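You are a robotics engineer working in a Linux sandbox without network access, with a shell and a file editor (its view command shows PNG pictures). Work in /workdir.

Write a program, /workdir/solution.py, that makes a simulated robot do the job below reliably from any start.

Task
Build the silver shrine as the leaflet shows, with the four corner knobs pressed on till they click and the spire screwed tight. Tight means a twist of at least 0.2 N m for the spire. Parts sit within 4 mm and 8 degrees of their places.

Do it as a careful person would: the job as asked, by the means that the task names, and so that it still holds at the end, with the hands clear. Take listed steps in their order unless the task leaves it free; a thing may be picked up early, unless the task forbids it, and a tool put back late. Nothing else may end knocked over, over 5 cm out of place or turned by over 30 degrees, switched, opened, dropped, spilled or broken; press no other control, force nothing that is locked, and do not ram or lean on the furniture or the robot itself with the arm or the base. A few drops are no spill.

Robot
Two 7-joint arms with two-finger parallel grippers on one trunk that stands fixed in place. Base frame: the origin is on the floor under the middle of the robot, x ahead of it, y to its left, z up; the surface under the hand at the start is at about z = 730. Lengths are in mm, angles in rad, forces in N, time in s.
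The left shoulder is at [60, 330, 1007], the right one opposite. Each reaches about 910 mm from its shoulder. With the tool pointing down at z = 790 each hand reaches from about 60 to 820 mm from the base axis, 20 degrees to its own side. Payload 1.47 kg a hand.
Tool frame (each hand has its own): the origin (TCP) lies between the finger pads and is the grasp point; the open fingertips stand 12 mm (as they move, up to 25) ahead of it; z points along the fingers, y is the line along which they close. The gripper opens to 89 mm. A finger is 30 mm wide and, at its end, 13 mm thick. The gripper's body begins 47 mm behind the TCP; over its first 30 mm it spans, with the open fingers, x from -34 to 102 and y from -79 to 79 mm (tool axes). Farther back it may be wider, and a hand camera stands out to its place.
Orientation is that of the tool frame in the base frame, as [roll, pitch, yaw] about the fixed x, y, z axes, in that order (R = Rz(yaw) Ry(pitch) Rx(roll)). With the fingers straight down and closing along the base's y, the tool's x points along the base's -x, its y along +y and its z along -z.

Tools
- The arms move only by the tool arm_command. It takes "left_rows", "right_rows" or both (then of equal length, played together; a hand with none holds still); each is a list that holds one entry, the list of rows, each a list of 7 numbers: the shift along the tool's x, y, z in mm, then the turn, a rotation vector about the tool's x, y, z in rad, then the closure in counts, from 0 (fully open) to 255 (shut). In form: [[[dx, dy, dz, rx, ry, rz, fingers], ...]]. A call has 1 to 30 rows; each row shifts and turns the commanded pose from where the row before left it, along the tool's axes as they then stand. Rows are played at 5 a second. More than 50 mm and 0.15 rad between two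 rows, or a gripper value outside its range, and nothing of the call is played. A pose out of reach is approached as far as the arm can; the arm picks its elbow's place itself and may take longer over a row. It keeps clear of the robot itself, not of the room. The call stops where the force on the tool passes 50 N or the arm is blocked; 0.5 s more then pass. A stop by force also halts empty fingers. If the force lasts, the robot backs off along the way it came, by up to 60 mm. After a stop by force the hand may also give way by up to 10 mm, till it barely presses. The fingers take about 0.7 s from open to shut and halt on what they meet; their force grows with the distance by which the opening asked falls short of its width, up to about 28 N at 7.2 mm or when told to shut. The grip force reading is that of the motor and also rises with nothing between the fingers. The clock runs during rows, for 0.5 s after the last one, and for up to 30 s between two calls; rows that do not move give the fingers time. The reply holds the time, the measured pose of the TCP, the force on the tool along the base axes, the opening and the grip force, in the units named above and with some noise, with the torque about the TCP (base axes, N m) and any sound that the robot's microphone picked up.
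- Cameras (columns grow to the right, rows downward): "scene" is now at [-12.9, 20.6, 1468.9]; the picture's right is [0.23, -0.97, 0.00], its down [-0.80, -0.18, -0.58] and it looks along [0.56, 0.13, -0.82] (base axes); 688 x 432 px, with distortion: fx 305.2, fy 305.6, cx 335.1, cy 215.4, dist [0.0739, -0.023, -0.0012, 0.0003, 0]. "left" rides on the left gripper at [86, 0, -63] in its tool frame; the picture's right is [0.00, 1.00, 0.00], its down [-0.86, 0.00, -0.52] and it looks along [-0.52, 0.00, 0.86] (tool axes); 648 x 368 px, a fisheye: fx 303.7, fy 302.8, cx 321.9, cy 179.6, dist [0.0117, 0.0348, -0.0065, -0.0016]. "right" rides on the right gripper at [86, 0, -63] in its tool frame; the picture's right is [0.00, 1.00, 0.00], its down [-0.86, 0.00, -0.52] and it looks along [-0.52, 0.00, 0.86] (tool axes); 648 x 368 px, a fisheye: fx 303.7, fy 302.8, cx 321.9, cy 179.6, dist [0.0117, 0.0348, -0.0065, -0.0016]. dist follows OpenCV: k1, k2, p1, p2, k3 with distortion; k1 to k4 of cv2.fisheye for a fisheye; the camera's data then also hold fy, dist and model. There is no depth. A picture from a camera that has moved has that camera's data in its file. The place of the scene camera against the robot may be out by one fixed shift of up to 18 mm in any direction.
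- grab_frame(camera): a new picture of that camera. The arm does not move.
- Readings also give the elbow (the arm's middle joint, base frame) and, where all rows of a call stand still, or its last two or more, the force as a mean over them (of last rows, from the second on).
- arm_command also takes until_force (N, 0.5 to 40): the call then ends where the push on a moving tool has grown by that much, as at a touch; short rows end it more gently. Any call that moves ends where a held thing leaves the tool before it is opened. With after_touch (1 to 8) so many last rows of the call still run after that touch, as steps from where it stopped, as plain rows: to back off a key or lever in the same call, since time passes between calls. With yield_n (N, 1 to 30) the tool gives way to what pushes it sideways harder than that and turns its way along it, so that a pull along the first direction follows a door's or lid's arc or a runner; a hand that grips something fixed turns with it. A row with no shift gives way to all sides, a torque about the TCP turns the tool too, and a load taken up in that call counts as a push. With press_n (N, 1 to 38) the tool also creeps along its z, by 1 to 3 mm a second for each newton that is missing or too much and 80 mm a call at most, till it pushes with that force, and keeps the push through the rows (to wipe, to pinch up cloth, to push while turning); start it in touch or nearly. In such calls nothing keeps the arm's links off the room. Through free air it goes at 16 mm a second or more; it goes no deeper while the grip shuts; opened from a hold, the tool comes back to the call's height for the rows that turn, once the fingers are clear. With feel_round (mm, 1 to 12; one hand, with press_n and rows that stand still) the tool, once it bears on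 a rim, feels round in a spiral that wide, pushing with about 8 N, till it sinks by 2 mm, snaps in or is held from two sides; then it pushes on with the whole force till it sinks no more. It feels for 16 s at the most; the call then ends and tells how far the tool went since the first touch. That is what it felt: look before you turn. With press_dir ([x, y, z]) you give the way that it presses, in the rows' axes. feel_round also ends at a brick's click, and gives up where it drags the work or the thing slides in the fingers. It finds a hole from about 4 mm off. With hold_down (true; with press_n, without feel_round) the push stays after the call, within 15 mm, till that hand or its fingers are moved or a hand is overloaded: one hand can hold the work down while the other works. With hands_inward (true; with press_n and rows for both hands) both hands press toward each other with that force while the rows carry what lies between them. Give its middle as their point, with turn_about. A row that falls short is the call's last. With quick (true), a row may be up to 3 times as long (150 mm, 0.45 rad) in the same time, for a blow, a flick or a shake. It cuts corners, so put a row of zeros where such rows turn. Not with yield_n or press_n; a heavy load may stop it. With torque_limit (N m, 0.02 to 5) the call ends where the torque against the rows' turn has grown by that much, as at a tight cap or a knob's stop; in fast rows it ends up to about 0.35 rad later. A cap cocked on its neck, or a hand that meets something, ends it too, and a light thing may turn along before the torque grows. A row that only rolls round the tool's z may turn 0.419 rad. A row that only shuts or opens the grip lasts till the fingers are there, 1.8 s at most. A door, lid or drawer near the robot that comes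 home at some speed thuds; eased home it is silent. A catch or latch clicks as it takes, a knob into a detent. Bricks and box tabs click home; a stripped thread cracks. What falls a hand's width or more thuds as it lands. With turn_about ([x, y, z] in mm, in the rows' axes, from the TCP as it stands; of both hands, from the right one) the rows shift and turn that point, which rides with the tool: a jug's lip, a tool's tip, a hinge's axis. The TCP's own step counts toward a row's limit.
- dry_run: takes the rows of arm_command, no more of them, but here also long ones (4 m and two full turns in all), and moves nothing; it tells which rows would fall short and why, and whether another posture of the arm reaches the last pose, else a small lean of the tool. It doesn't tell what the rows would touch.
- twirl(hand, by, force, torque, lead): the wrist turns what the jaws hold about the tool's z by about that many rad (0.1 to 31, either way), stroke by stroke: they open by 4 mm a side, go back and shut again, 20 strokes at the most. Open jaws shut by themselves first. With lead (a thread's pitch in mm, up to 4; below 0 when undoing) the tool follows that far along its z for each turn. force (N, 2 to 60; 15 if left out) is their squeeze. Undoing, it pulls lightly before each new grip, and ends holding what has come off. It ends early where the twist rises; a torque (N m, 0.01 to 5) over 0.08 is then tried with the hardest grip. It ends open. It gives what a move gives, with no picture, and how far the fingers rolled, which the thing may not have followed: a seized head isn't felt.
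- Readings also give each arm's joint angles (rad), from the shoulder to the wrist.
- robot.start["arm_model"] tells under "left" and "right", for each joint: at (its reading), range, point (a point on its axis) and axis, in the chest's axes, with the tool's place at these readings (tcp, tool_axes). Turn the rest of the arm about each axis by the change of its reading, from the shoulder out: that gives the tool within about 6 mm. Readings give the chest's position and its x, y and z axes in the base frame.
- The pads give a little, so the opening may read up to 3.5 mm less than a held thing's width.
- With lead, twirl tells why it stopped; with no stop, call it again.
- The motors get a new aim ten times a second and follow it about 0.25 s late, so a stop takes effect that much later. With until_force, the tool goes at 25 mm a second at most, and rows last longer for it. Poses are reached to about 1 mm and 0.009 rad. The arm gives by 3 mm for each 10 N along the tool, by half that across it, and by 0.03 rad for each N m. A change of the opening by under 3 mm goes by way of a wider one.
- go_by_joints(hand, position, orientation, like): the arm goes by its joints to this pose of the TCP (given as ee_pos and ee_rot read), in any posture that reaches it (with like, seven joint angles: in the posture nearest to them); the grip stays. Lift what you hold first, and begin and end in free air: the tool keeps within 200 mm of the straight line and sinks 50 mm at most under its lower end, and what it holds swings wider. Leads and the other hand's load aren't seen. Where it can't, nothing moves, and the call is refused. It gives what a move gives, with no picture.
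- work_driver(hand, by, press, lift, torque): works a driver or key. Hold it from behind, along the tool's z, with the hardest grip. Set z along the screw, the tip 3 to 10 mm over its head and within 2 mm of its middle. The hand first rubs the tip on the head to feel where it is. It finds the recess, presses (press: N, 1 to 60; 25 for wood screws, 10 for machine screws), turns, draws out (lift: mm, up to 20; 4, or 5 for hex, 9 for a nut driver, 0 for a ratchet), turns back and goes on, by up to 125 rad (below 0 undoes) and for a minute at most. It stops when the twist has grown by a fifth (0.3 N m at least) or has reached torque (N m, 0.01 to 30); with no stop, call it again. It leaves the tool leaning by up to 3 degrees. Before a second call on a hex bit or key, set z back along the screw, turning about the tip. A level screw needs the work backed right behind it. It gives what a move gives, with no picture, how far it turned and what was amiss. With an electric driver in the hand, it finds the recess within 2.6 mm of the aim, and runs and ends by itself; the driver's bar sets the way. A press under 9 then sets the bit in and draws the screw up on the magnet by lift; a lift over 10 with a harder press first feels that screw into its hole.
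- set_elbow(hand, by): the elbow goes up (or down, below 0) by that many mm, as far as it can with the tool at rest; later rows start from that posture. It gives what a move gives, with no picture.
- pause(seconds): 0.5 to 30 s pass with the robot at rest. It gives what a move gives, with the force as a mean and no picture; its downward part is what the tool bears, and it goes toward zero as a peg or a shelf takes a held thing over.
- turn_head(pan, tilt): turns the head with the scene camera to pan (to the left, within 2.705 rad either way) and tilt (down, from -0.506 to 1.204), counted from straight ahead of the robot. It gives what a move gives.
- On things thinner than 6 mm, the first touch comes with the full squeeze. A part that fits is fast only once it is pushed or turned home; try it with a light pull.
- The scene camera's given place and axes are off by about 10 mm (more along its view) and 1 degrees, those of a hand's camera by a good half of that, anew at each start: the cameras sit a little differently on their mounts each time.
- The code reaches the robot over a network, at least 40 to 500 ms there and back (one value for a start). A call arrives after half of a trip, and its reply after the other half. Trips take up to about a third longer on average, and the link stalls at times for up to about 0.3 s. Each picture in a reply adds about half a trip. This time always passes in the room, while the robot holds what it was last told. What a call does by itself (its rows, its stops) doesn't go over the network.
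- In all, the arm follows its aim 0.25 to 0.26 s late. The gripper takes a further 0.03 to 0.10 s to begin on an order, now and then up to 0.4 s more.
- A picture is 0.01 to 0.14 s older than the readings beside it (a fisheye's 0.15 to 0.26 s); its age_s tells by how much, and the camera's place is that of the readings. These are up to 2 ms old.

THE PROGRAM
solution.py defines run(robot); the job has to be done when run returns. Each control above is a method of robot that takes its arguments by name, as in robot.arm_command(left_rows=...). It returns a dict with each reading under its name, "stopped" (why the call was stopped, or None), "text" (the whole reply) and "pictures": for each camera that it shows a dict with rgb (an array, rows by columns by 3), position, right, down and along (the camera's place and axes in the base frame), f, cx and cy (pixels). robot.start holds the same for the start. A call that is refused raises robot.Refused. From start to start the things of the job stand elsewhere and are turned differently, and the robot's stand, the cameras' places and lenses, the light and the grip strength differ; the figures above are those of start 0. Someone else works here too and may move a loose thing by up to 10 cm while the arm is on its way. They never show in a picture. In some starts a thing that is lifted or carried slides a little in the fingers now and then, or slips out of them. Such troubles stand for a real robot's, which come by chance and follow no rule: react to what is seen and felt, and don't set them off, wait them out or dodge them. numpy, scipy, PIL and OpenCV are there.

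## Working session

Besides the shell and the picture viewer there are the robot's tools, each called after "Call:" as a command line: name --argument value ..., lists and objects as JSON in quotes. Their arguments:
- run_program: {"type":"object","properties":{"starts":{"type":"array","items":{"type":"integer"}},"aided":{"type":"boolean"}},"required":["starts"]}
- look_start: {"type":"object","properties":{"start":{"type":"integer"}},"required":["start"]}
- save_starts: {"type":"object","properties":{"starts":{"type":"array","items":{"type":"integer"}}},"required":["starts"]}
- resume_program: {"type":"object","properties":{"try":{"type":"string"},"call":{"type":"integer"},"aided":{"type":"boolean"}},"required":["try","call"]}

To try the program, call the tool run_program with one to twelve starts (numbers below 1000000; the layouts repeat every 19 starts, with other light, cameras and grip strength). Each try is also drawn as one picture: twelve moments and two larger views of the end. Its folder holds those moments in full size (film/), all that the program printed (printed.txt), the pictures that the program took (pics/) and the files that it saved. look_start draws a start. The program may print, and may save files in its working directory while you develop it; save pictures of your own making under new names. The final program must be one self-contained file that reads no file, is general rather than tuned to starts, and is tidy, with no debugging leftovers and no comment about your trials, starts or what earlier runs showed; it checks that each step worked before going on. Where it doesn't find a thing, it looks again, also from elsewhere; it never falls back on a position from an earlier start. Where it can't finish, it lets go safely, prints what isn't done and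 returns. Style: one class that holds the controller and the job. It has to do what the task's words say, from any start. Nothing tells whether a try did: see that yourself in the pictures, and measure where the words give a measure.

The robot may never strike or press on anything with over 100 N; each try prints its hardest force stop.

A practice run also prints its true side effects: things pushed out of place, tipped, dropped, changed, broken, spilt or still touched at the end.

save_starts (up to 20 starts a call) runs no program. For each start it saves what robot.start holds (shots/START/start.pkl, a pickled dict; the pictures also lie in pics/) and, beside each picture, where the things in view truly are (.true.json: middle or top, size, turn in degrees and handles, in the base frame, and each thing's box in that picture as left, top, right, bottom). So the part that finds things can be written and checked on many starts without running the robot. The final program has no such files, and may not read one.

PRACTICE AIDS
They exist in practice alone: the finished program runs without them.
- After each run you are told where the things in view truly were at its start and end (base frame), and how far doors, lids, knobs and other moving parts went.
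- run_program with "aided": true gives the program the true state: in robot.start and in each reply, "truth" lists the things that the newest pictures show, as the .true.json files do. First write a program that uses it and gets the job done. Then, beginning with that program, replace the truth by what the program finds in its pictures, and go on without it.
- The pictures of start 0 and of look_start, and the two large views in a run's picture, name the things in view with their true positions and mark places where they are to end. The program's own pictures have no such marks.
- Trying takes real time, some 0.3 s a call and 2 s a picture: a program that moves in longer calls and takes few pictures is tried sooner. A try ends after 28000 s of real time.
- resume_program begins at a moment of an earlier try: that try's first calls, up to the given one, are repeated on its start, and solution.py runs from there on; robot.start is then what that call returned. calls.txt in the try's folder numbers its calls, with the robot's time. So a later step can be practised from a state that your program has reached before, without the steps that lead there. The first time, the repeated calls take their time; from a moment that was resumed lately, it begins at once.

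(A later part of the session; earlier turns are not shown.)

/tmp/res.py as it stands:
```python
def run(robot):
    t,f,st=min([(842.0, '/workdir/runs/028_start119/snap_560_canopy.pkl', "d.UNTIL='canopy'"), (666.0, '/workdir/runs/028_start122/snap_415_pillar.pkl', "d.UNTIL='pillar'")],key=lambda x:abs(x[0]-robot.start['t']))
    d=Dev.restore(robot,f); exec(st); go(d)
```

```bash
cd /workdir; cat src/f_job.py; cat dev/tail.py; cat dev/sn.py dev/kb.py
```

```text
    # -------------------------------------------------------------- handling

    def rise(self, part, tool):
        """How far the hand must go from a part for the fingers to be well over it."""
        top = apply(part.pose, part.kind.points)[:, 2].max()
        return max(50, top + 15 - apply(tool, np.vstack(finger_pieces(18)))[:, 2].min())

    def inspect(self, plan):
        """Looks closely at a part and ends over it, ready to grip; False if the plan no longer suits."""
        hand, part = plan.take.hand, plan.part
        tool, middle = part.pose @ plan.take.tool, self.centre(part)
        side = np.angle(np.exp(1j * (bearing(tool[:, 1]) + QUARTER - self.outward(hand, middle))))
        turns = side - np.copysign((1.5,) if part.state == "racked" else (3.0, 1.5), side)
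        views = self.look_at(hand, middle, turns, 150 + part.kind.size.max() / 2)
        self.travel(hand, shifted(tool, self.rise(part, tool) * approach(tool)))
        views.append(self.photograph(hand))
        relief = self.relief(part)
        if part.state == "racked":
            fit = max((self.refine(part.kind, part.pose, views, LEVEL, spreads, relief)
                       for spreads in ((2.5, 1.5, 1.2), (6, 4, 2.5, 1.5, 1.2))), key=lambda f: f.score)
        else:
            fit = self.settle(part.kind, part.pose, views, relief)
        if fit.score < 0.12 or (part.state == "loose" and fit.scores[-1] < 0.08):
            part.state, part.carrier = "lost", None
            return False
        suits = near(part.pose, fit.pose, 6, 0.15)
        part.pose = fit.pose
        return suits

    def close_on(self, part, move, tool):
        """Shuts the fingers on a part whose grip is at that tool pose; False if it is not between them."""
        slack = inv(self.tcp(move.hand)) @ tool
        self.jaws(move.hand, 0)
        if abs(self.width(move.hand) - move.grip.width) > 2.5:
            self.jaws(move.hand, move.grip.width + move.spare)
            return False
        part.hold = twist((slack[0, 3], 0, slack[2, 3], 0, rotvec(slack)[1], 0)) @ inv(move.tool)
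        part.state, part.carrier, part.grip, part.slipped = "held", None, move.grip, False
        self.held[move.hand], part.width = part, self.width(move.hand)
        return True

    def take(self, plan):
        """Grips a part from where inspect has left the hand and lifts it clear."""
        hand, part = plan.take.hand, plan.part
        tool = part.pose @ plan.take.tool
        hover = shifted(tool, self.rise(part, tool) * approach(tool))
        self.jaws(hand, plan.take.grip.width + plan.take.spare)
        if not (self.trim(hand, hover, 1.5)
                and not self.line(hand, shifted(tool, 3 * approach(tool)), step=10, until_force=5)
                and self.trim(hand, tool) and self.close_on(part, plan.take, tool)):
            self.line(hand, hover, step=10, until_force=10)
            self.snags.append((hand, tool))
            part.state, part.carrier = "seen", None
            raise RuntimeError(f"the {part.name} could not be gripped")
        stuck = self.line(hand, shifted(self.tcp(hand), 25 * UP), step=5, until_force=15)
        if stuck or self.line(hand, shifted(self.tcp(hand), 20 * UP), step=10) or not self.holds(hand):
            raise RuntimeError(f"the {part.name} did not come up")

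    def hand_over(self, plan):
        """Gives the held part to the other hand."""
        giver, taker, part = plan.take.hand, plan.put.hand, plan.part
        back = pose((0, 0, -80))
        self.jaws(taker, plan.put.grip.width + plan.put.spare)
        self.travel(giver, plan.meeting @ inv(part.hold))
        tool = self.tcp(giver) @ part.hold @ plan.put.tool
        self.travel(taker, tool @ back)
        if (self.line(taker, tool, step=10, until_force=5) or not self.trim(taker, tool)
                or not self.holds(giver) or not self.close_on(part, plan.put, tool)):
            self.line(taker, tool @ back, step=10)
            self.snags.append((taker, tool))
            raise RuntimeError(f"the {part.name} could not be handed over")
        self.held[giver] = None
        part.pose = pose(self.centre(part), (plan.base.pose @ plan.target)[:3, :3]) @ pose(-part.kind.middle)
        self.jaws(giver, plan.take.grip.width + 10)
        self.line(giver, self.tcp(giver) @ back, step=10, until_force=8)
        self.park(giver)

    def glance(self, hand):
        """Checks with one picture that the shrine is where it was measured, and corrects by a little."""
        deck = self.deck()
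        fit = self.refine(deck.kind, deck.pose, [self.photograph(hand)], (1.5, 1.5, 0.3, 0.002, 0.002, 0.008),
                          (2.5, 1.5, 1.2), self.relief(deck))
        if fit.score < 0.12 or not near(fit.pose, deck.pose, 2, 0.02):
            return False
        self.move_shrine(fit.pose, 0.5)
        return True

    def sink(self, hand, goal, feel):
        """Lowers a held part into its place, feeling for it if need be; True once it sits."""
        part, clicks = self.held[hand], self.clicks
        entry, down = part.kind.entry, (-goal[2, :3]).tolist()

        def gap():
            return self.tcp(hand)[2, 3] - goal[2, 3]

        def push(force):
            return self.line(hand, shifted(self.tcp(hand), -(gap() + 7) * UP), step=2, until_force=force)

        def sits():
            by_pin = part.name == "pillar" and part.width - self.width(hand) > 6
            clicked = part.name == "knob" and self.clicks > clicks
            return self.holds(hand) and (clicked or gap() < part.kind.slack + 25 * by_pin)

        def stuck():
            return self.holds(hand) and not sits() and gap() < entry + 5

        start = shifted(goal, (entry + 4) * UP)
        if self.line(hand, start, step=8, until_force=5) or not self.trim(hand, start, 0.4):
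            return sits()
        for height in np.arange(entry - 16, 3, -20):
            if self.line(hand, shifted(goal, height * UP), step=2, until_force=5):
                break
        if not self.holds(hand) or not self.line(hand, shifted(goal, -7 * UP), step=2, until_force=5):
            return False
        if self.holds(hand) and (self.clicks <= clicks if part.name == "knob" else gap() > 1.5):
            push(10)
        if stuck():
            circles = np.vstack([(0, 0, 0), *[ring(0, 0, radius, corners=8) for radius in (0.8, 1.4)], np.zeros((2, 3))])
            self.play(hand, [self.row(hand, (*step, 0, 0, 0)) for step in np.diff(circles, axis=0) @ goal[:3, :3]],
                      press_n=6, press_dir=down)
            if feel and stuck():
                self.play(hand, [self.row(hand)] * 2, press_n=8, feel_round=4, press_dir=down)
            if self.holds(hand) and gap() < entry - 3:
                push(6)
        return sits()

    def put(self, plan):
        """Carries the held part to its place and seats it; the fingers stay on it."""
        hand, part = plan.put.hand, plan.part
        blocks_view, hover = part.name == "canopy", part.kind.entry + 25

        def goal(height=0.0):
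            return shifted(plan.base.pose @ plan.target @ inv(part.hold), height * UP)

        for attempt in range(3):
            if attempt:
                if not self.regard(hand):
                    raise RuntimeError(f"the {part.name} is not seen between the fingers")
                if not above(self.relief(), apply(goal(1), hand_points(self.width(hand), self.width(hand) + 6))):
                    raise RuntimeError(f"the {part.name} sits askew between the fingers")
                self.measure_shrine(OTHER[hand] if blocks_view else hand, 2)
                self.park(OTHER[hand])
            self.travel(hand, goal(hover))
            if blocks_view:
                self.fit_hold(hand, [self.photograph(hand, part)])
            elif not attempt and not self.glance(hand):
                self.measure_shrine(hand, 2)
                self.travel(hand, goal(hover))
            if self.sink(hand, goal(), attempt > 0):
                return
            if not self.holds(hand):
                raise RuntimeError(f"the {part.name} slipped out")
            self.line(hand, shifted(self.tcp(hand), hover * UP), step=4, until_force=15)
        self.snags.append((hand, goal()))
        raise RuntimeError(f"the {part.name} did not go into its place")

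    def release(self, hand, spare, state):
        """Opens the fingers on a part that is borne by something else, and lifts the hand off it."""
        part, tool = self.held[hand], self.tcp(hand)
        self.jaws(hand, self.width(hand) + spare)
        part.pose, part.state, self.held[hand] = tool @ part.hold, state, None
        self.recent, self.blanks = [], []
        self.line(hand, shifted(tool, self.rise(part, tool) * approach(tool)), step=10, until_force=8)

    def set_down(self, hand, where, spare):
        """Lowers the held part at this pose until something bears it, and lets go."""
        tool = where @ inv(self.held[hand].hold)
        self.travel(hand, shifted(tool, 35 * UP))
        if not self.line(hand, shifted(tool, 12 * UP), step=5, until_force=4):
            self.trim(hand, shifted(tool, 12 * UP), 1)
            self.line(hand, shifted(tool, -25 * UP), step=2, until_force=4)
        self.release(hand, spare, "seen")

    def drag(self, plan):
        """Slides a part under the shut fingertips, and looks where it has gone."""
        hand, part = plan.hand, plan.part
        self.park(OTHER[hand])
        self.jaws(hand, 0)
        self.travel(hand, shifted(plan.tool, 50 * UP))
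        self.line(hand, shifted(plan.tool, 8 * UP), step=10, until_force=4)
        self.trim(hand, shifted(plan.tool, 8 * UP))
        if self.line(hand, shifted(plan.tool, -25 * UP), step=2, until_force=3):
            self.line(hand, shifted(self.tcp(hand), plan.shift), step=4, press_n=4,
                      press_dir=(-self.tcp(hand)[2, :3]).tolist())
        self.line(hand, shifted(self.tcp(hand), 50 * UP), step=10)
        self.snags.append((hand, plan.tool))
        part.pose = shifted(part.pose, plan.shift)
        self.retrace(part)

    def press_knobs(self):
        """Presses on the knobs with a fingertip, the newest first, until all have clicked."""
        knobs = sorted(self.named("knob", "mounted"), key=lambda knob: -knob.since)
        self.measure_shrine(self.nearest(self.deck().pose[:3, 3]), 2)
        for knob in knobs:
            top = apply(knob.pose, (0, 0, knob.kind.size[2]))
            hand, tool = self.plan_over(SIDE, [touching(top, h, 0) @ pose((0, 4.5, 0)) for h in around(16)], 0, knob)
            self.park(OTHER[hand])
            self.jaws(hand, 0)
            self.travel(hand, shifted(tool, 30 * UP))
            self.trim(hand, shifted(tool, 12 * UP))
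            for force in (10, 18):
                if self.clicks < len(knobs):
                    self.line(hand, shifted(tool, -10 * UP), step=2, until_force=force)
            gap = self.tcp(hand)[2, 3] - tool[2, 3]
            self.line(hand, shifted(tool, 40 * UP), step=8)
            if abs(gap) > 5:
                knob.state, knob.carrier = "seen", None
                raise RuntimeError("a knob is not down on its pin")
            if self.clicks >= len(knobs):
                return
        if self.attempts["knobs clicked"] > 2:
            print("All knobs are pressed down, but not each was heard to click.")
            self.clicks = len(knobs)

    def brace(self, plan):
        """Bears down on the canopy with two fingertips, so that a twist cannot wring it off its pillars."""
        hand = plan.hand
        if (self.line(hand, shifted(plan.tool, 8 * UP), step=15, until_force=6)
                or not self.line(hand, shifted(plan.tool, -8 * UP), step=2, until_force=4)):
            raise RuntimeError("the canopy was not met where it had been seen")
        self.play(hand, [self.row(hand)] * 8, press_n=18, hold_down=True, press_dir=(-self.tcp(hand)[2, :3]).tolist())

    def screw(self, hand, point):
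        """Twirls the spire, with the tool at this point, until the twist shows it to be tight."""
        for torque in 9 * [0.25] + 2 * [0.22]:
            if "torque asked for" in str(self.command("twirl", hand=hand, by=7, lead=1, force=28, torque=torque)):
                return
            self.jaws(hand, SPIRE_OPENING)
            self.trim(hand, downward(point, bearing(self.tcp(hand)[:, 0])))
        raise RuntimeError("the spire does not get tight")

    def tighten(self):
        """Screws the spire tight with one hand while the other holds the canopy."""
        spire, canopy = self.named("spire")[0], self.deck()
        lift = (fingertip(spire.kind.size[0]) - 2.5) * UP
        plan = self.plan_brace(canopy, spire.pose[:3, 3] + lift)
        hand, helper = OTHER[plan.hand], plan.hand
        tools = [downward(spire.pose[:3, 3] + lift, heading) for heading in around(16)]
        tool = self.plan_over([hand], tools, SPIRE_OPENING, spire)[1]
        self.park(helper)
        self.jaws(helper, plan.opening)
        self.jaws(hand, SPIRE_OPENING)
        self.travel(hand, shifted(tool, 60 * UP))
        if not self.glance(hand):
            self.measure_shrine(hand, 2)
            return
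        tool[:3, 3] = spire.pose[:3, 3] + lift
        self.snags.append((helper, plan.tool))
        if not self.follow(helper, shifted(plan.far, 5 * UP)):
            raise RuntimeError("the hand finds no way to the canopy")
        try:
            self.trim(hand, shifted(tool, 50 * UP))
            if self.line(hand, tool, step=8, until_force=5) or not self.trim(hand, tool, 0.3):
                raise RuntimeError("the spire was not met where it had been seen")
            self.brace(plan)
            self.jaws(hand, 0)
            if abs(self.width(hand) - spire.kind.size[0]) > 2.5:
                spire.state, spire.carrier = "seen", None
                raise RuntimeError("the spire is not on its rod")
            self.screw(hand, tool[:3, 3])
            self.tight = True
        finally:
            self.jaws(hand, SPIRE_OPENING)
            self.line(helper, shifted(self.tcp(helper), 10 * UP), step=5)
            self.line(helper, shifted(plan.far, 5 * UP), step=15)
            self.line(hand, shifted(self.tcp(hand), 60 * UP), step=10, until_force=8)
            self.park(helper)

    # ------------------------------------------------------------------- job

    def carry(self, plan):
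        """Carries out a plan, from the grip to the check that the part sits."""
        hand, part = plan.put.hand, plan.part
        self.take(plan)
        if plan.meeting is not None:
            self.hand_over(plan)
        if plan.base is self.tray:
            self.set_down(hand, plan.base.pose @ plan.target, plan.put.spare)
            return
        self.put(plan)
        self.release(hand, min(plan.put.spare, 10), "mounted")
        part.pose, part.carrier, part.place = plan.base.pose @ plan.target, plan.base, plan.place
        part.since = self.state["t"]
        if part.name != "spire":
            self.measure_shrine(hand)

    def advance(self, name, base, places):
        """Gets one more part of a kind toward one of its free places."""
        base = self.named(base)[0]
        for part in self.named(name, "lost"):
            if part.state == "lost":
                self.seek(part, 0.5 * (self.attempts[name] % 3 - 1))
        for part in self.named(name, "seen"):
            self.examine(part, self.centre(part))
        on_shrine = [part for part in self.named(name, "loose")
                     if norm((self.centre(part) - base.pose[:3, 3])[:2]) < 110 and self.centre(part)[2] > MAT_Z + 30]
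        parts = on_shrine or self.named(name, "loose") or self.named(name, "racked")
        if not parts:
            raise RuntimeError(f"the {name} was not found")
        plan = self.plan(parts, base, places)
        if plan is None:
            for part in self.named(name, "loose"):
                slide = self.plan_drag(part)
                if slide:
                    self.drag(slide)
                    return
                part.state = "seen"
            raise RuntimeError(f"there is no way to bring the {name} to its place")
        if name == "canopy":
            self.measure_shrine(plan.put.hand, 2)
        if self.inspect(plan):
            self.carry(plan)

    def free_hands(self):
        """After a mishap, sets down what is still held and looks for what has slipped out."""
        for hand in SIDE:
            part = self.held[hand]
            if part is None:
                continue
            self.jaws(hand, 0)
            if self.holds(hand):
                spot = resting(self.relief(), part.pose[None, :3, 3], part.kind.points @ part.pose[:3, :3].T)[0]
                self.park(OTHER[hand])
                self.set_down(hand, pose(spot, part.pose[:3, :3]), 10)
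                continue
            last = apply(self.tcp(hand) @ part.hold, part.kind.middle)
            self.held[hand], part.state = None, "lost"
            self.jaws(hand, self.width(hand) + 10)
            if self.tcp(hand)[2, 3] < heights(widened(self.relief(), 30), last) + 60:
                self.line(hand, shifted(self.tcp(hand), 60 * UP), step=10, until_force=8)
            self.retrace(part, np.r_[last[:2], heights(self.relief(), last) + 10])

    def duties(self):
        """What is still to be done, in the leaflet's order: a name for each thing, and the action that gets it on."""
        duties = {}
        for name, base, places in STEPS:
            mounted = self.named(name, "mounted")
            free = [place for place in places if not any(part.place is place for part in mounted)]
            if name == "knob" and self.clicks < len(mounted):
                duties["knobs clicked"] = self.press_knobs
            if free:
                duties[name] = functools.partial(self.advance, name, base, free)
        if not self.tight:
            duties["spire tight"] = self.tighten
        return duties

    def attempt(self, action):
        try:
            action()
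        except (RuntimeError, self.robot.Refused) as error:
            print("Trouble:", error)
            return False
        return True

    def run(self):
        explored = self.attempt(self.explore)
        while explored and self.duties():
            name, action = next(iter(self.duties().items()))
            self.attempts[name] += 1
            if self.attempts[name] > 10 + 2 * len(self.named(name)):
                break
            if self.attempt(self.free_hands):
                self.attempt(action)
        self.attempt(self.free_hands)
        for hand in SIDE:
            self.attempt(functools.partial(self.park, hand))
        if self.duties():
            print("Not done:", ", ".join(self.duties()))


def run(robot):
    ShrineBuilder(robot).run()


# ======== development harness ========
import pickle, time, traceback
np.set_printoptions(linewidth=200,suppress=True,precision=1)
TN={'arch':'red arch','seat':'lotus seat','cushion':'velvet cushion','vase':'little vase','dome':'shrine dome','platform':'shrine platform'}
def f2(x): return '['+' '.join('%.2f'%v for v in x)+']'
def short(T): return '%s t%d'%(np.round(T[:3,3]).astype(int),np.degrees(tilt(T)))
class Dev(ShrineBuilder):
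    n=0; pics=0; t0=time.time(); c0=time.process_time(); DROP={}
    def log(s,*a):
        with open('log.txt','a') as f: print('%d %.0fs'%(s.n,s.state['t']),*a,file=f)
    @classmethod
    def restore(c,robot,path):
        d=pickle.load(open(path,'rb')); s=c(robot); T=d.pop('things'); d.pop('arms'); d.pop('chest'); vars(s).update(d)
        s.things=[Record(**t) for t in T]
        for t in s.things:
            t.kind=KINDS[t.name]; t.carrier=None if t.carrier is None else s.things[t.carrier]
            if getattr(t,'place',None) is not None: t.place=[p for n,_,P in STEPS if n==t.name for p in P if np.allclose(p,t.place)][0]
        s.tray=s.named('tray')[0]; s.platform=s.named('platform')[0]; s.explore=lambda:None
        if 'clicks' not in d:
            s.clicks=len(s.named('knob','mounted')); s.recent=[]
            for t in s.things: t.since=0
        s.attempts.clear(); return s
    def command(s,tool,**k):
        s.n+=1
        real=s.robot
        class R:
            Refused=real.Refused
            def __getattr__(_,n):
                def call(**k): s._r=getattr(real,n)(**k); return s._r
                return call
        s.robot=R()
        try: r=super().command(tool,**k)
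        except s.robot.Refused as e: s.log('REFUSED',tool,str(e)[:150]); raise
        finally: s.robot=real
        if s.FORCE and tool!='grab_frame': s.log('   ',tool,*[(np.array(s.state[h+'_ee_pos']),np.array(s.state[h+'_force'])) for h in SIDE if not s.parked[h]])
        st=s.state
        if s._r.get('heard'): s.log('HEARD',s._r['heard'],'clicks',s.clicks)
        if r and 'as much as was asked' not in r: s.log('STOP',tool,r[:140])
        if tool=='twirl' or k.get('feel_round'): s.log(tool,st['text'].split('head pan')[1][22:].replace('\n','; ')[:300])
        return r
    def photograph(s,hand,*a):
        v=super().photograph(hand,*a); s.pics+=1; v.id=s.pics
        P=dict(s.state['pictures'][hand])
        pickle.dump((P,s.offsets,{k:x for k,x in s.state.items() if k not in('pictures','arm_model')},s.mounts,[(t.name,t.pose,t.state,getattr(t,'hold',None)) for t in s.things]),open(f'p{s.pics:03d}_{hand}_.pkl','wb'))
        return v
    def snapshot(s,tag):
        pickle.dump({k:v for k,v in vars(s).items() if k not in('robot','state','things','held','tray','platform','last','postures','explore','_r')}|{'things':[{k:(v if k not in('kind','carrier','place') else None if k=='kind' or v is None else [i for i,u in enumerate(s.things) if u is v][0] if k=='carrier' else v) for k,v in vars(t).items()} for t in s.things]},open(f'snap_{s.n}_{tag}.pkl','wb'))
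    def true(s,p,T=None):
        L=[t for t in s.state.get('truth',[]) if t['name']==TN.get(p.name,p.name) or p.name in t['name']]
        if not L: return ''
        c=apply(p.pose if T is None else T,p.kind.middle); t=min(L,key=lambda t:norm(c-t['centre']))
        return 'TRUE %s t%s'%(c-t['centre'],t['tilt']) if norm(c-t['centre'])<25 else 'TRUE? %s'%[(t['centre'],t['tilt']) for t in L if len(L)<3]
    def fit_with_mounts(s,*a):
        f=super().fit_with_mounts(*a); s.log('mounts %.2f min %.2f n %d'%(f.score,np.nanmin(f.scores),len(f.scores)),f.pose[:3,3],f.offsets['left']); return f
    def find_lost(s,views):
        lost=[t for t in s.things if t.state=='lost']; super().find_lost(views)
        s.log('found p%d'%s.pics,' '.join('%s %s;'%(t.name,short(t.pose)) if t.state!='lost' else t.name+' MISSING;' for t in lost))
    def refine(s,*a,**k): s.last=super().refine(*a,**k); return s.last
    def settle(s,*a,**k): s.last=super().settle(*a,**k); return s.last
    def identify(s,*a,**k): s.last=super().identify(*a,**k); return s.last
    def spots(s,shape,views,mask,known):
        P=super().spots(shape,views,mask,known)
        if mask=='changed': s.log('changed p%d'%s.pics,len(views),np.round(P[:4]).tolist())
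        return P
    def examine(s,p,a):
        super().examine(p,a); s.log('examine p%d'%s.pics,p.name,p.state,'%.2f'%s.last.score,short(p.pose),'moved',s.centre(p)-a,s.true(p))
    def attempt(s,action):
        if action==s.free_hands or getattr(action,'func',None)==s.park or action==s.explore: pass
        else:
            name=next(iter(s.duties()))
            if s.UNTIL and s.UNTIL not in s.duties(): raise LookupError('until')
            s.snapshot(name.replace(' ','-'))
            if ' ' in name: s.log('DUTY',name,'clicks',s.clicks)
            if time.process_time()-s.c0>s.CPU: raise LookupError('cpu limit')
        def logged():
            try: action()
            except RuntimeError as e: s.log('TROUBLE',e); raise
        return super().attempt(logged)
    def fit_hold(s,hand,views):
        p=s.held[hand]; a=p.hold; r=super().fit_hold(hand,views); d=p.hold@inv(a)
        s.log('  hold p%d'%s.pics,r,len(views),'%.2f'%max(f.score for f in s.fits[-(12 if len(views)>1 else 1):]),(p.hold-a)[:3,3],np.degrees(rotvec(d)),s.true(p,s.tcp(hand)@p.hold)); return r
    fits=[]
    def fit(s,*a,**k): f=super().fit(*a,**k); Dev.fits=Dev.fits[-20:]+[f]; return f
    def plan_brace(s,*a):
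        p=super().plan_brace(*a); s.log('  brace',p.hand,p.opening,'cost %.1f'%p.cost,p.tool[:3,3],f2(p.tool[:3,2]),f2(p.tool[:3,0])); return p
    def seek(s,part,turn):
        super().seek(part,turn)
        if part.state=='lost' and s.SKIP: s.log('  lost',s.true(part) if part.pose is not None else ''); raise LookupError('not found')
    UNTIL=None; SKIP=False; CPU=900; FORCE=False
    def plan(s,parts,*a,**k):
        p=super().plan(parts,*a,**k)
        if not p: s.log('NO PLAN',[(t.name,short(t.pose)) for t in parts])
        if p: s.log('PLAN',p.part.name,p.take.hand,'cost %.1f lean %.2f spare %d'%(p.cost,p.take.grip.lean,p.take.spare),short(p.part.pose),'->','STATION' if p.base is s.tray else p.place[:2,3],'HANDOVER' if p.meeting is not None else '','cpu %.0f real %.0f'%(time.process_time()-s.c0,time.time()-s.t0))
        return p
    def drag(s,plan):
        a=s.centre(plan.part); s.log('DRAG',plan.part.name,plan.hand,plan.shift,short(plan.tool)); super().drag(plan); s.log('  dragged',plan.part.state,s.centre(plan.part)-a)
    def inspect(s,plan):
        a=plan.part.pose; r=super().inspect(plan); p=plan.part
        s.log('  inspect p%d'%s.pics,r,'%.2f'%s.last.score,f2(s.last.scores),'moved',(p.pose-a)[:3,3],'t%.0f'%np.degrees(tilt(p.pose)),s.true(p)); return r
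    def close_on(s,part,move,tool):
        r=super().close_on(part,move,tool)
        if not r or abs(s.closed-move.grip.width)>1.2: s.log('  close',r,s.closed,'of',move.grip.width,s.true(part))
        return r
    def jaws(s,hand,opening):
        super().jaws(hand,opening)
        if opening==0: s.closed=s.width(hand)
    def hand_over(s,plan):
        s.log('  handover',s.true(plan.part,s.tcp(plan.take.hand)@plan.part.hold)); super().hand_over(plan); s.log('  handed',s.width(plan.put.hand))
    def glance(s,hand):
        a=s.deck().pose; r=super().glance(hand); s.log('  glance p%d'%s.pics,r,'%.2f'%s.last.score,(s.last.pose-a)[:3,3],'yaw %.1f'%np.degrees(rotvec(inv(a)@s.last.pose)[2])); return r
    def track_shrine(s,views):
        a=s.deck().pose; r=super().track_shrine(views); b=s.deck().pose; f=s.refine(s.deck().kind,b,views,LEVEL,(1.2,),s.relief(s.deck()))
        s.log('  track p%d'%s.pics,r is not None,'%.2f'%f.score,f2(f.scores),(b-a)[:2,3],'yaw %.1f'%np.degrees(rotvec(inv(a)@b)[2]),s.true(s.deck())); return r
    def sink(s,hand,goal,feel):
        part=s.held[hand]; t=s.true(part,s.tcp(hand)@part.hold); n=s.n
        r=super().sink(hand,goal,feel); s.log('  sink',bool(r),(s.tcp(hand)-goal)[:3,3],'calls',s.n-n,'w',s.width(hand),'held',t); return r
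    def put(s,plan):
        name,hand=plan.part.name,plan.put.hand
        if s.DROP.get(name):
            s.DROP[name]-=1; rng=np.random.default_rng(int(1000*s.state['t'])); now=s.tcp(hand)
            goal=shifted(plan.base.pose@plan.target@inv(plan.part.hold),(plan.part.kind.entry+25)*UP); out,back,_=s.route(hand,goal)
            mid=shifted(back,rng.uniform(0,1)*(out-back)[:3,3]); s.line(hand,out)
            if s.posture(hand,mid) is not None: s.follow(hand,mid)
            s.opening[hand]=plan.put.grip.width+6; v=rng.normal(size=2)*6; s.play(hand,[s.row(hand,(*v,0,0,0,0))]*3); s.jaws(hand,0); s.log('INJECTED DROP',name,short(s.tcp(hand)@plan.part.hold))
        super().put(plan)
def go(d):
    try: d.run()
    except LookupError as e: d.log(repr(e) if type(e) is LookupError else traceback.format_exc())
    except Exception: d.log(traceback.format_exc()); print(traceback.format_exc()[-700:])
    d.log('END clicks',d.clicks,'left',list(d.duties()),'cpu %.0f real %.0f'%(time.process_time()-d.c0,time.time()-d.t0))
def run(robot): go(Dev(robot))
"""plan from a snapshot, offline"""
from kin import *
def snap(run,tag=None,n=None):
    F=sorted(glob.glob(f'/workdir/runs/{run}/snap_*'),key=lambda f:int(f.split('snap_')[1].split('_')[0]))
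    f=[f for f in F if (n is None or f'snap_{n}_' in f) and (tag is None or tag in f)][-1]; d=pickle.load(open(f,'rb'))
    b=Kin([(t['name'],t['pose'],t['state']) for t in d['things'] if t['name']!='trunk']); b.arms=d['arms']; b.chest=d['chest']
    for t,u in zip(b.things[1:],[t for t in d['things'] if t['name']!='trunk']):
        if t.state=='seen': t.state='loose'
        if u.get('place') is not None: t.place=[p for n,_,P in STEPS if n==t.name for p in P if np.allclose(p,u['place'])][0]
    return b
def step(name): return [(base,P) for n,base,P in STEPS if n==name][0]
if __name__=='__main__':
    b=snap('022_start105'); part=b.named('vase','loose')[0]; P=step('vase')[1]
    t=time.time(); p=b.plan_carry([part],b.platform,P,('mount',)); print(time.time()-t,p and (p.cost,p.take.hand,p.take.grip.lean,p.take.grip.height))
    t=time.time(); p=b.plan_handover(part,b.platform,P); print(time.time()-t,p and (p.cost,p.take.hand,p.take.grip.lean,p.take.grip.height,p.put.grip.lean,p.meeting))
    print({k:len(v.grips) for k,v in KINDS.items()})
"""the last steps (press, regard, tighten) on all layouts, kinematically"""
from kin import *
def built(n,yaw=0,shift=(0,0,0)):
    b=Kin(pickle.load(open(f'/workdir/data/world{n}.pkl','rb'))); b.explore=lambda:None
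    b.platform.pose=shifted(b.platform.pose@pose(turn=yaw),np.array(shift))
    for name,base,P in STEPS:
        for t,p in zip(b.named(name),P): t.pose=b.named(base)[0].pose@p; t.state='mounted'; t.carrier=b.named(base)[0]; t.place=p; t.since=0
    b.clicks=4; return b
if __name__=='__main__':
  for n in map(int,sys.argv[1:]):
    b=built(n); t0=time.time(); b.run(); print(n,b.platform.pose[:2,3].round(),'%.0f'%np.degrees(bearing(b.platform.pose[:,0])),'%.0fs'%(time.time()-t0),' '.join(b.out),flush=True)
```

```bash
cd /workdir; cat dev/kin.py dev/fz.py dev/fd.py dev/res.py dev/lg.py dev/rv.py dev/build.sh; sed -n 1030,1080p runs/031_start130/log.txt | cut -c1-330 | head -5; grep -n "twirl\|brace\|TROUBLE\|DUTY" runs/031_start130/log.txt | cut -c1-330 | tail -42
```

```text
"""kinematic dry run of the whole job on a saved layout"""
from off import *
from model15 import MODEL
class Rb:
    Refused=ValueError
    start={'arm_model':MODEL,'chest position':[0,0,1007.1],'chest axes':np.eye(3).tolist()}
class Kin(ShrineBuilder):
    def __init__(s,world):
        super().__init__(Rb); s.calibrated=True; s.out=[]; s.calls=0; s.w={h:0 for h in SIDE}
        s.add('trunk',np.eye(4),'fixed')
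        for n,T,st in world: s.add(n,T,st)
        s.tray=s.named('tray')[0]; s.platform=s.named('platform')[0]
        for h in SIDE: s.set(h,s.rest_pose(h)); s.state[h+'_width']=OPEN
    def set(s,h,T,q=None):
        s.state[h+'_ee_pos']=T[:3,3]; s.state[h+'_ee_rot']=Rotation.from_matrix(T[:3,:3]).as_euler('xyz')
        q=s.posture(h,T) if q is None else q
        if q is None: s.out.append('NOIK %s %s'%(h,np.round(T[:3,3])))
        else: s.state[h+'_joint angles']=q
    def command(s,tool,**k):
        s.calls+=1; s.state['t']=s.calls
        if tool=='twirl': return 'torque asked for'
        if tool=='go_by_joints': s.set(k['hand'],pose(k['position'],Rotation.from_euler('xyz',k['orientation']).as_matrix()),np.array(k['like']))
        if tool=='arm_command':
            for h in SIDE:
                if h+'_rows' in k:
                    T=s.tcp(h)
                    for r in k[h+'_rows'][0]: T=T@twist(np.array(r[:6]))
                    s.set(h,T); s.state[h+'_width']=s.opening[h] or s.w[h]
            if k.get('until_force')==4: return 'touch'
    def photograph(s,hand,*a): return Record()
    def fit_hold(s,*a): return True
    def release(s,hand,spare,state):
        s.clicks+=s.held[hand].name=='knob' and state=='mounted'; super().release(hand,spare,state)
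    def track_shrine(s,views): return 0
    def refine(s,shape,guess,*a,**k): return Record(pose=guess,score=1,scores=[1])
    def settle(s,shape,guess,*a,**k): return Record(pose=guess,score=1,scores=[1])
    def examine(s,p,a): p.state='loose'
    def sink(s,hand,goal,*a): s.line(hand,goal); return True
    def close_on(s,part,move,tool): s.w[move.hand]=move.grip.width; return super().close_on(part,move,tool)
    def plan(s,*a,**k):
        t=time.time(); p=super().plan(*a,**k)
        if p: s.out.append('%s%s%.1f%s%s%s%s'%(p.part.name[:3],p.take.hand[0].upper(),p.cost,'' if not p.take.grip.lean else '/%.2f'%p.take.grip.lean,'>ST' if p.base is s.tray else '','>HO' if p.meeting is not None else '','(%ds)'%(time.time()-t) if time.time()-t>5 else ''))
        else: raise LookupError('no plan %s (%ds)'%(a[0][0].name,time.time()-t))
        return p
    def seek(s,*a): raise LookupError('lost')
    def brace(s,p):
        s.w[OTHER[p.hand]]=25.6; r=super().brace(p); s.out.append('brace %s o%d %.1f z%s x%s q%s'%(p.hand,p.opening,p.cost,np.round(p.tool[:3,2],1),np.round(p.tool[:3,0],1),np.round(s.joints(p.hand),1))); return r
    def attempt(s,action):
        try: action()
        except (RuntimeError,LookupError) as e:
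            s.out.append('FAIL %s'%e); s.held={h:None for h in SIDE}; s.attempts[next(iter(s.duties()),'')]+=5
        return True
if __name__=='__main__':
  for n in map(int,sys.argv[1:]):
    t0=time.time(); b=Kin(pickle.load(open(f'/workdir/data/world{n}.pkl','rb')))
    b.explore=lambda:None; b.run(); print(n,'%.0fs'%(time.time()-t0),' '.join(b.out),flush=True)
"""random fallen poses: does the planner find a way?"""
from sn import *
def dense(shape):
    P=[]
    for skin in shape.skins.values():
        for p in skin:
            w=np.random.default_rng(0).random((120,1)); i=np.random.default_rng(1).integers(len(p),size=(2,120)); P+=[p,p[i[0]]*w+p[i[1]]*(1-w)]
    return np.vstack(P)-com(shape)
def com(shape):
    from scipy.spatial import ConvexHull
    L=[p for skin in shape.skins.values() for p in skin]; V=np.array([ConvexHull(p,qhull_options="QJ").volume for p in L]); return V@np.array([p.mean(0) for p in L])/V.sum()
def fall(b,part,rng,R,T=None):
    sh=part.kind; P=dense(sh); a=b.centre(part)[:2]; c=b.platform.pose[:2,3]
    while True:
        xy=a+(c-a)*rng.random()**1.5+rng.normal(size=2)*40
        if b.on_tray(np.r_[xy,745],-15): break
    M=Rotation.random(random_state=rng.integers(1e9)).as_matrix()
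    if T is not None: M,xy=T[:3,:3],apply(T,com(sh))[:2]
    def z(M,xy): Q=P@M.T; return (heights(R,np.r_[xy,0]+Q)-Q[:,2]).max()
    h=z(M,xy)
    for k in range(900):
        s=rng.choice((0.02,0.08,0.25)); M2=rot(rng.normal(size=3)*s)@M; xy2=xy+rng.normal(size=2)*s*8; h2=z(M2,xy2)
        if h2<h-0.15*norm(xy2-xy): M,xy,h=M2,xy2,h2
    if sh.reversible and M[2,2]<0: M=M@rot((np.pi,0,0))
    T=pose((*xy,h),M)@pose(-com(sh))
    top=T[:3,2] if sh.stands else T[:3,1]*np.sign(T[2,1])
    if top[2]>0.99 and (sh.stands or sh.turns==2):
        M=rot(np.cross(top,UP))@M; T=pose((*xy,0),M)@pose(-com(sh)); T=shifted(T,(z(M,xy))*UP)
    if not sh.turns: T=pose(T[:3,3],bearing(T[:,2]))@pose(turn=(0,tilt(T),0))
    return T
def world(n,name):
    b=Kin(pickle.load(open(f'/workdir/data/world{n}.pkl','rb')))
    for nm,base,P in STEPS:
        B=b.named(base)[0]
        for k,(t,p) in enumerate(zip(b.named(nm),P)):
            if nm==name and k==len(P)//2: return b,t,B,P[k:]
            t.pose,t.state,t.place=B.pose@p,'mounted',p
def trial(name,seed):
    rng=np.random.default_rng(seed); n=seed%19; b,part,base,P=world(n,name)
    part.pose=fall(b,part,rng,b.relief(part)); part.state='loose'; T0=part.pose; return b,part,base,P
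if __name__=='__main__':
  for name in sys.argv[3:]:
    out=[]; t0=time.time()
    for seed in range(int(sys.argv[1]),int(sys.argv[2])):
        b,part,base,P=trial(name,seed); d='%d:z%d,t%d'%(seed,b.centre(part)[2]-745,np.degrees(tilt(part.pose))); r=''
        for k in range(5):
            p=ShrineBuilder.plan(b,[part],base,P)
            if p is None:
                q=b.plan_drag(part)
                if q is None: r+='NONE'; break
                r+='g'; part.pose=shifted(part.pose,q.shift); part.pose=fall(b,part,np.random.default_rng(seed+k),b.relief(part),part.pose); continue
            if p.base is not b.tray: r+='H' if p.meeting is not None else 'D'; break
            r+='s'; part.pose=b.tray.pose@p.target
        out.append((d,r))
    bad=[d+'='+r for d,r in out if r[-1] not in 'HD']
    print(name,'%.0fs'%(time.time()-t0),' '.join(r for d,r in out),'| bad:',' '.join(bad),flush=True)
from fz import *
ims=[]
for a in sys.argv[1:]:
    name,seed=a.split(':'); b,part,base,P=trial(name,int(seed)); sh=part.kind
    rate=b.rater(sh,[part.pose]+[base.pose@p for p in P],[part]); R=b.relief(part); maps=[widened(R,m) for m,_ in MARGINS]
    st={'slant':0,'corner':0,'crowd':0,'arm':0,'ok':0}
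    for g in sh.grips:
        for T in part.pose@g.tools:
            if slant(T)==np.inf: k='slant'
            elif not above(R,apply(T,np.vstack(finger_pieces(g.width)))): k='corner'
            elif b.crowding(maps,T,g.width,g.width+8)==np.inf: k='crowd'
            elif min(b.strain(h,T,maps[0])+b.strain(h,shifted(T,50*approach(T)),maps[0]) for h in SIDE)==np.inf: k='arm'
            else: k='ok'
            st[k]+=1
    print(a,np.round(b.centre(part)),int(np.degrees(tilt(part.pose))),st)
    c=cell_of(b.centre(part)); im=cv2.applyColorMap(np.uint8(np.clip((R-730)*1.4,0,255)),cv2.COLORMAP_JET)
    for q in apply(part.pose,dense(sh)+com(sh)): im[cell_of(q)]=255
    im=np.pad(im,((100,100),(100,100),(0,0)))[c[0]:c[0]+200,c[1]:c[1]+200]; im=np.ascontiguousarray(im); cv2.putText(im,a,(2,12),0,.45,(255,255,255)); ims.append(im)
from rv import tile
tile(ims,'/tmp/a.png',5,266)
"""res.py RUN:N[:statements] ... : build a solution that resumes from the snapshot that fits the clock"""
import sys,glob,os
os.chdir('/workdir'); T=[]
for a in sys.argv[1:]:
    run,n,*st=a.split(':',2); n=int(n); f=glob.glob(f'/workdir/runs/{run}/snap_{n}_*.pkl')[0]
    L=[l.split() for l in open(f'runs/{run}/log.txt')]; L=[l for l in L if len(l)>2 and l[0].isdigit()]
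    t=[float(l[1][:-1]) for l in L if int(l[0])==n][0]
    C=[l.split() for l in open(f'runs/{run}/calls.txt')]; C=[(int(c[0]),float(c[1]),c[3]) for c in C if c and c[0].isdigit()]
    k=n-sum(l[2]=='REFUSED' and int(l[0])<=n for l in L)
    print(run,'call',k,'t',t,[c for c in C if abs(c[0]-k)<2]); T.append((t,f,st[0] if st else ''))
open('/tmp/res.py','w').write(f"def run(robot):\n    t,f,st=min({T!r},key=lambda x:abs(x[0]-robot.start['t']))\n    d=Dev.restore(robot,f); exec(st); go(d)\n")
os.system('sh dev/build.sh /tmp/res.py')
"""show only what is out of the ordinary in the logs of a run"""
import sys,re,glob,numpy as np
def vec(s): return np.array([float(x) for x in s.split()])
for d in sorted(glob.glob(f'/workdir/runs/{sys.argv[1]}*')):
    try: L=open(d+'/log.txt').read().split('\n')
    except OSError: continue
    print('==',d.split('/')[-1]); plan=None; shown=0; lim=int(sys.argv[2]) if len(sys.argv)>2 else 25
    for l in L:
        w=l.split(); 
        if len(w)<3: continue
        k=w[2]; V=[vec(x) for x in re.findall(r'\[([-\d. na]+)\]',l)]; show=True
        if k=='PLAN':
            plan=re.sub(r' cpu.*','',l); show='STATION' in l or 'HANDOVER' in l or 'lean 0.00' not in l or float(w[6])>3; l=plan
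            if show: plan=None
        elif k in('mounts',): show=float(w[5])<0.12
        elif k=='found': show='MISSING' in l or int(w[0])>120
        elif k=='HEARD': show='snap' not in l
        elif k=='check': show='BAD' in l
        elif k=='examine': show='lost' in l or float(w[6])<0.2 or 'TRUE?' in l or ('TRUE' in l and abs(V[-1]).max()>2) or ' t0 ' not in l
        elif k=='inspect': show='False' in l or float(w[5])<0.17 or ('TRUE ' in l and abs(V[-1]).max()>1.7)
        elif k=='glance': show='False' in l or abs(V[0]).max()>1.3
        elif k=='track': show='False' in l or abs(V[1]).max()>1.3
        elif k=='sink': show='False' in l or V[0][2]>2 or abs(V[0][:2]).max()>2
        elif k=='twirl': show='stopped' in l
        if show and (shown<lim or k=='END'):
            if plan and k!='END': print('  ('+plan[:110]+')'); plan=None
            print(' ',l[:190]); shown+=1
"""replay helpers: rebuild a builder from a saved picture"""
from off import *
def shot(run,n):
    f=glob.glob(f'/workdir/runs/{run}*/p{n:03d}_*.pkl')[0]
    P,offs,st,mounts,things=pickle.load(open(f,"rb"))
    b=blank(); b.offsets=offs or b.offsets; b.mounts=mounts; b.state=st; b.held={h:None for h in SIDE}; b.calibrated=True
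    v=read_picture(P,'left' if '_left' in f else 'right'); v.state=st; v.file=f
    for name,T,state,hold in things:
        t=b.add(name,T,state); t.hold=hold
        if state=='held': b.held[v.hand]=t
    b.tray=(b.named('tray') or [None])[0]
    if b.named('platform'): b.platform=b.named('platform')[0]
    v.hands=[apply(b.tcp(h),p) for h in SIDE for p in finger_pieces(min(b.width(h),OPEN))]
    v.hands+=[apply(b.tcp(h)@t.hold,p) for h,t in b.held.items() if t for p in t.kind.pieces]
    return b,b.masked(v,v.hands,4)
def tile(ims,out,cols,w=640):
    ims=[cv2.resize(i,None,fx=min(w/i.shape[1],w*.75/i.shape[0]),fy=min(w/i.shape[1],w*.75/i.shape[0]),interpolation=cv2.INTER_AREA) for i in ims]
    H=max(i.shape[0] for i in ims); R=-(-len(ims)//cols); o=np.zeros((R*H,cols*w,3),np.uint8)
    for k,i in enumerate(ims): o[k//cols*H:k//cols*H+i.shape[0],k%cols*w:k%cols*w+i.shape[1]]=i
    cv2.imwrite(out,o)
#!/bin/sh
cd /workdir; cat src/[a-h]_*.py > final.py; cat final.py dev/tail.py $@ > solution.py; python3 -m py_compile solution.py && wc -l final.py
119:1044 1692s DUTY spire tight clicks 4
120:1044 1692s   brace right 40 cost -0.3 [458.  -93.7 922.4] [0.00 0.89 -0.45] [-0.00 -0.45 -0.89]
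122:1068 1739s STOP twirl the grip shut on nothing
123:1068 1739s twirl ]; fingers rolled: 0.0; strokes: 0; stopped: the grip shut on nothing
124:1072 1770s twirl ]; fingers rolled: 6.999; strokes: 4
125:1076 1802s twirl ]; fingers rolled: 6.999; strokes: 4
126:1083 1836s twirl ]; fingers rolled: 6.999; strokes: 3
127:1090 1879s twirl ]; fingers rolled: 6.999; strokes: 4
128:1097 1914s twirl ]; fingers rolled: 6.999; strokes: 4
129:1104 1962s twirl ]; fingers rolled: 6.999; strokes: 6
130:1109 2012s twirl ]; fingers rolled: 6.999; strokes: 6
131:1116 2042s twirl ]; fingers rolled: 6.999; strokes: 3
132:1120 2099s twirl ]; fingers rolled: 6.999; strokes: 6
133:1127 2149s twirl ]; fingers rolled: 6.999; strokes: 6
134:1140 2169s TROUBLE the spire does not get tight
135:1140 2169s DUTY spire tight clicks 4
136:1140 2169s   brace left 40 cost -0.3 [457.1  63.5 922.3] [-0.00 -0.89 -0.45] [0.00 0.45 -0.89]
138:1167 2274s twirl ]; fingers rolled: 6.999; strokes: 7
139:1171 2314s STOP twirl the twist at the wrist rose to the torque asked for
140:1171 2314s twirl ]; fingers rolled: 4.259; strokes: 5; stopped: the twist at the wrist rose to the torque asked for
```

```bash
cd /workdir; sed -n 1,6p runs/031_start130/calls.txt | cut -c1-200; awk '$1>=1056 && $1<=1092' runs/031_start130/calls.txt | cut -c1-200; for s in 131 143; do grep -n "twirl\|brace\|TROUBLE\|DUTY" runs/031_start$s/log.txt | cut -c1-200; done; ls runs/031_start130 | grep -v "^p[0-9]\|snap"; ls runs/031_start130/film
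```

```text
1 1.0 s arm_command
2 4.0 s go_by_joints
3 5.1 s arm_command
4 7.9 s go_by_joints
5 9.1 s pause
6 9.2 s grab_frame
1056 1718.3 s arm_command
1057 1719.6 s arm_command
1058 1722.3 s arm_command
1059 1723.2 s arm_command
1060 1724.1 s arm_command
1061 1725.0 s arm_command
1062 1726.0 s arm_command
1063 1731.1 s arm_command
1064 1733.2 s arm_command
1065 1735.5 s arm_command
1066 1736.6 s arm_command
1067 1737.7 s pause
1068 1738.6 s twirl
1069 1739.7 s arm_command
1070 1740.8 s pause
1071 1741.7 s arm_command
1072 1769.8 s twirl
1073 1771.2 s arm_command
1074 1772.3 s pause
1075 1773.2 s arm_command
1076 1802.2 s twirl
1077 1803.5 s arm_command
1078 1804.7 s pause
1079 1805.6 s arm_command
1080 1806.5 s arm_command
1081 1807.4 s arm_command
1082 1808.3 s arm_command
1083 1836.2 s twirl
1084 1837.5 s arm_command
1085 1838.7 s pause
1086 1839.6 s arm_command
1087 1840.5 s arm_command
1088 1841.3 s arm_command
1089 1842.3 s arm_command
1090 1879.0 s twirl
1091 1880.4 s arm_command
1092 1881.7 s pause
119:1021 1538s DUTY spire tight clicks 4
120:1021 1538s   brace left 40 cost -0.3 [477.1 199.9 922.5] [-0.00 -0.89 -0.45] [0.00 0.45 -0.89]
122:1045 1609s twirl ; fingers rolled: 6.999; strokes: 4
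123:1052 1644s twirl ; fingers rolled: 6.999; strokes: 4
124:1058 1677s twirl ; fingers rolled: 6.999; strokes: 3
125:1062 1717s twirl ; fingers rolled: 6.999; strokes: 4
126:1068 1751s twirl ; fingers rolled: 6.999; strokes: 4
127:1073 1780s STOP twirl the twist at the wrist rose to the torque asked for
128:1073 1780s twirl ; fingers rolled: 2.758; strokes: 4; stopped: the twist at the wrist rose to the torque asked for
118:989 1865s DUTY spire tight clicks 4
119:989 1865s   brace left 10 cost 1.4 [450.3  62.9 922.6] [-0.77 -0.45 -0.45] [0.39 0.23 -0.89]
121:1016 1950s twirl ; fingers rolled: 6.999; strokes: 4
122:1021 1984s twirl ; fingers rolled: 6.999; strokes: 4
123:1025 2016s twirl ; fingers rolled: 6.999; strokes: 3
124:1032 2061s twirl ; fingers rolled: 6.999; strokes: 4
125:1039 2098s twirl ; fingers rolled: 6.999; strokes: 4
126:1046 2131s STOP twirl the twist at the wrist rose to the torque asked for
127:1046 2131s twirl ; fingers rolled: 2.583; strokes: 4; stopped: the twist at the wrist rose to the torque asked for
calls.txt
film
film.png
log.txt
pics
printed.txt
solution.py
00_0s.png
01_65s.png
02_116s.png
03_216s.png
04_350s.png
05_538s.png
06_816s.png
07_1007s.png
08_1238s.png
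09_1525s.png
10_1914s.png
11_2334s.png
```

View /workdir/runs/031_start130/film/10_1914s.png

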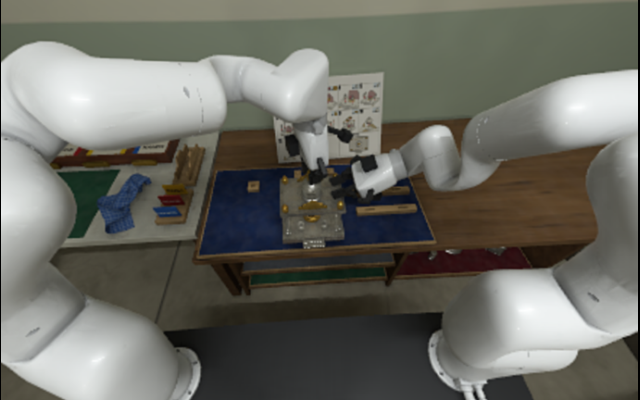

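```bash
cd /workdir; sed -n 108,145p runs/031_start130/log.txt | cut -c1-250; cat runs/031_start130/printed.txt | tail; awk '$1>=1092' runs/031_start130/calls.txt | cut -c1-200 | tr '\n' ';'
```

```text
935 1501s   glance p130 True 0.27 [ 1.3  0.4 -0. ] yaw 0.6
943 1515s   sink True [ 0.2 -0.3  0. ] calls 8 w 55.7 held TRUE [-0.2 -0.1  0.1] t0
952 1526s   track p131 True 0.37 [0.37] [-0.3  0.2] yaw -0.2 TRUE [ 0.  -0.1  0. ] t0
966 1551s examine p134 spire loose 0.22 [470 139 745] t0 moved [ 0.5 -0.5  0. ] 
966 1551s PLAN spire right cost 1.1 lean 0.00 spare 18 [470 139 745] t0 -> STATION  cpu 183 real 1295
980 1588s   inspect p137 True 0.34 [0.43 0.33 0.27] moved [0.3 0.2 0. ] t0 
1012 1637s examine p140 spire loose 0.37 [ 519 -497  730] t0 moved [-0.3 -0.   0.2] 
1012 1637s PLAN spire right cost 0.3 lean 0.00 spare 18 [ 519 -497  730] t0 -> [0. 0.]  cpu 190 real 1360
1022 1659s   inspect p143 True 0.37 [0.33 0.32 0.45] moved [-0.1 -0.1 -0. ] t0 
1035 1679s   glance p144 True 0.27 [ 1.4  0.1 -0.2] yaw -0.7
1041 1687s   sink True [-0.2 -0.3 -0.3] calls 6 w 25.7 held 
1044 1692s DUTY spire tight clicks 4
1044 1692s   brace right 40 cost -0.3 [458.  -93.7 922.4] [0.00 0.89 -0.45] [-0.00 -0.45 -0.89]
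1054 1711s   glance p145 True 0.25 [ 0.2 -0.2  0. ] yaw 0.8
1068 1739s STOP twirl the grip shut on nothing
1068 1739s twirl ]; fingers rolled: 0.0; strokes: 0; stopped: the grip shut on nothing
1072 1770s twirl ]; fingers rolled: 6.999; strokes: 4
1076 1802s twirl ]; fingers rolled: 6.999; strokes: 4
1083 1836s twirl ]; fingers rolled: 6.999; strokes: 3
1090 1879s twirl ]; fingers rolled: 6.999; strokes: 4
1097 1914s twirl ]; fingers rolled: 6.999; strokes: 4
1104 1962s twirl ]; fingers rolled: 6.999; strokes: 6
1109 2012s twirl ]; fingers rolled: 6.999; strokes: 6
1116 2042s twirl ]; fingers rolled: 6.999; strokes: 3
1120 2099s twirl ]; fingers rolled: 6.999; strokes: 6
1127 2149s twirl ]; fingers rolled: 6.999; strokes: 6
1140 2169s TROUBLE the spire does not get tight
1140 2169s DUTY spire tight clicks 4
1140 2169s   brace left 40 cost -0.3 [457.1  63.5 922.3] [-0.00 -0.89 -0.45] [0.00 0.45 -0.89]
1150 2187s   glance p146 True 0.24 [-0.2  1.  -0.1] yaw -0.3
1167 2274s twirl ]; fingers rolled: 6.999; strokes: 7
1171 2314s STOP twirl the twist at the wrist rose to the torque asked for
1171 2314s twirl ]; fingers rolled: 4.259; strokes: 5; stopped: the twist at the wrist rose to the torque asked for
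1180 2334s END clicks 4 left [] cpu 202 real 4109
Trouble: the spire does not get tight
1092 1881.7 s pause;1093 1882.5 s arm_command;1094 1883.4 s arm_command;1095 1884.3 s arm_command;1096 1885.2 s arm_command;1097 1914.4 s twirl;1098 1915.8 s arm_command;1099 1917.0 s pause;1100 1917.9 s arm_command;1101 1918.7 s arm_command;1102 1919.7 s arm_command;1103 1920.5 s arm_command;1104 1962.5 s twirl;1105 1963.4 s arm_command;1106 1964.5 s pause;1107 1965.6 s arm_command;1108 1966.6 s arm_command;1109 2012.5 s twirl;1110 2013.8 s arm_command;1111 2015.0 s pause;1112 2015.8 s arm_command;1113 2016.7 s arm_command;1114 2017.8 s arm_command;1115 2018.7 s arm_command;1116 2042.3 s twirl;1117 2043.7 s arm_command;1118 2044.9 s pause;1119 2045.7 s arm_command;1120 2098.8 s twirl;1121 2100.2 s arm_command;1122 2101.4 s pause;1123 2102.3 s arm_command;1124 2103.2 s arm_command;1125 2104.1 s arm_command;1126 2104.9 s arm_command;1127 2148.8 s twirl;1128 2150.1 s arm_command;1129 2151.3 s pause;1130 2152.1 s arm_command;1131 2153.0 s arm_command;1132 2153.9 s arm_command;1133 2154.8 s arm_command;1134 2155.6 s arm_command;1135 2156.8 s pause;1136 2157.8 s arm_command;1137 2160.1 s arm_command;1138 2163.2 s arm_command;1139 2164.8 s arm_command;1140 2169.3 s go_by_joints;1141 2173.9 s arm_command;1142 2176.4 s go_by_joints;1143 2178.2 s arm_command;1144 2179.4 s pause;1145 2180.3 s arm_command;1146 2181.5 s pause;1147 2184.8 s go_by_joints;1148 2186.0 s arm_command;1149 2187.2 s pause;1150 2187.4 s grab_frame;1151 2192.2 s go_by_joints;1152 2194.1 s arm_command;1153 2195.1 s arm_command;1154 2196.0 s arm_command;1155 2196.8 s arm_command;1156 2197.7 s arm_command;1157 2200.4 s arm_command;1158 2201.3 s arm_command;1159 2202.3 s arm_command;1160 2203.1 s arm_command;1161 2204.0 s arm_command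;1162 2209.1 s arm_command;1163 2211.1 s arm_command;1164 2213.4 s arm_command;1165 2214.7 s arm_command;1166 2215.9 s pause;1167 2274.0 s twirl;1168 2275.4 s arm_command;1169 2276.5 s pause;1170 2277.4 s arm_command;1171 2314.5 s twirl;1172 2315.8 s arm_command;1173 2317.0 s pause;1174 2318.1 s arm_command;1175 2320.6 s arm_command;1176 2323.7 s arm_command;1177 2325.3 s arm_command;1178 2329.8 s go_by_joints;1179 2331.0 s arm_command;1180 2334.2 s go_by_joints;
```

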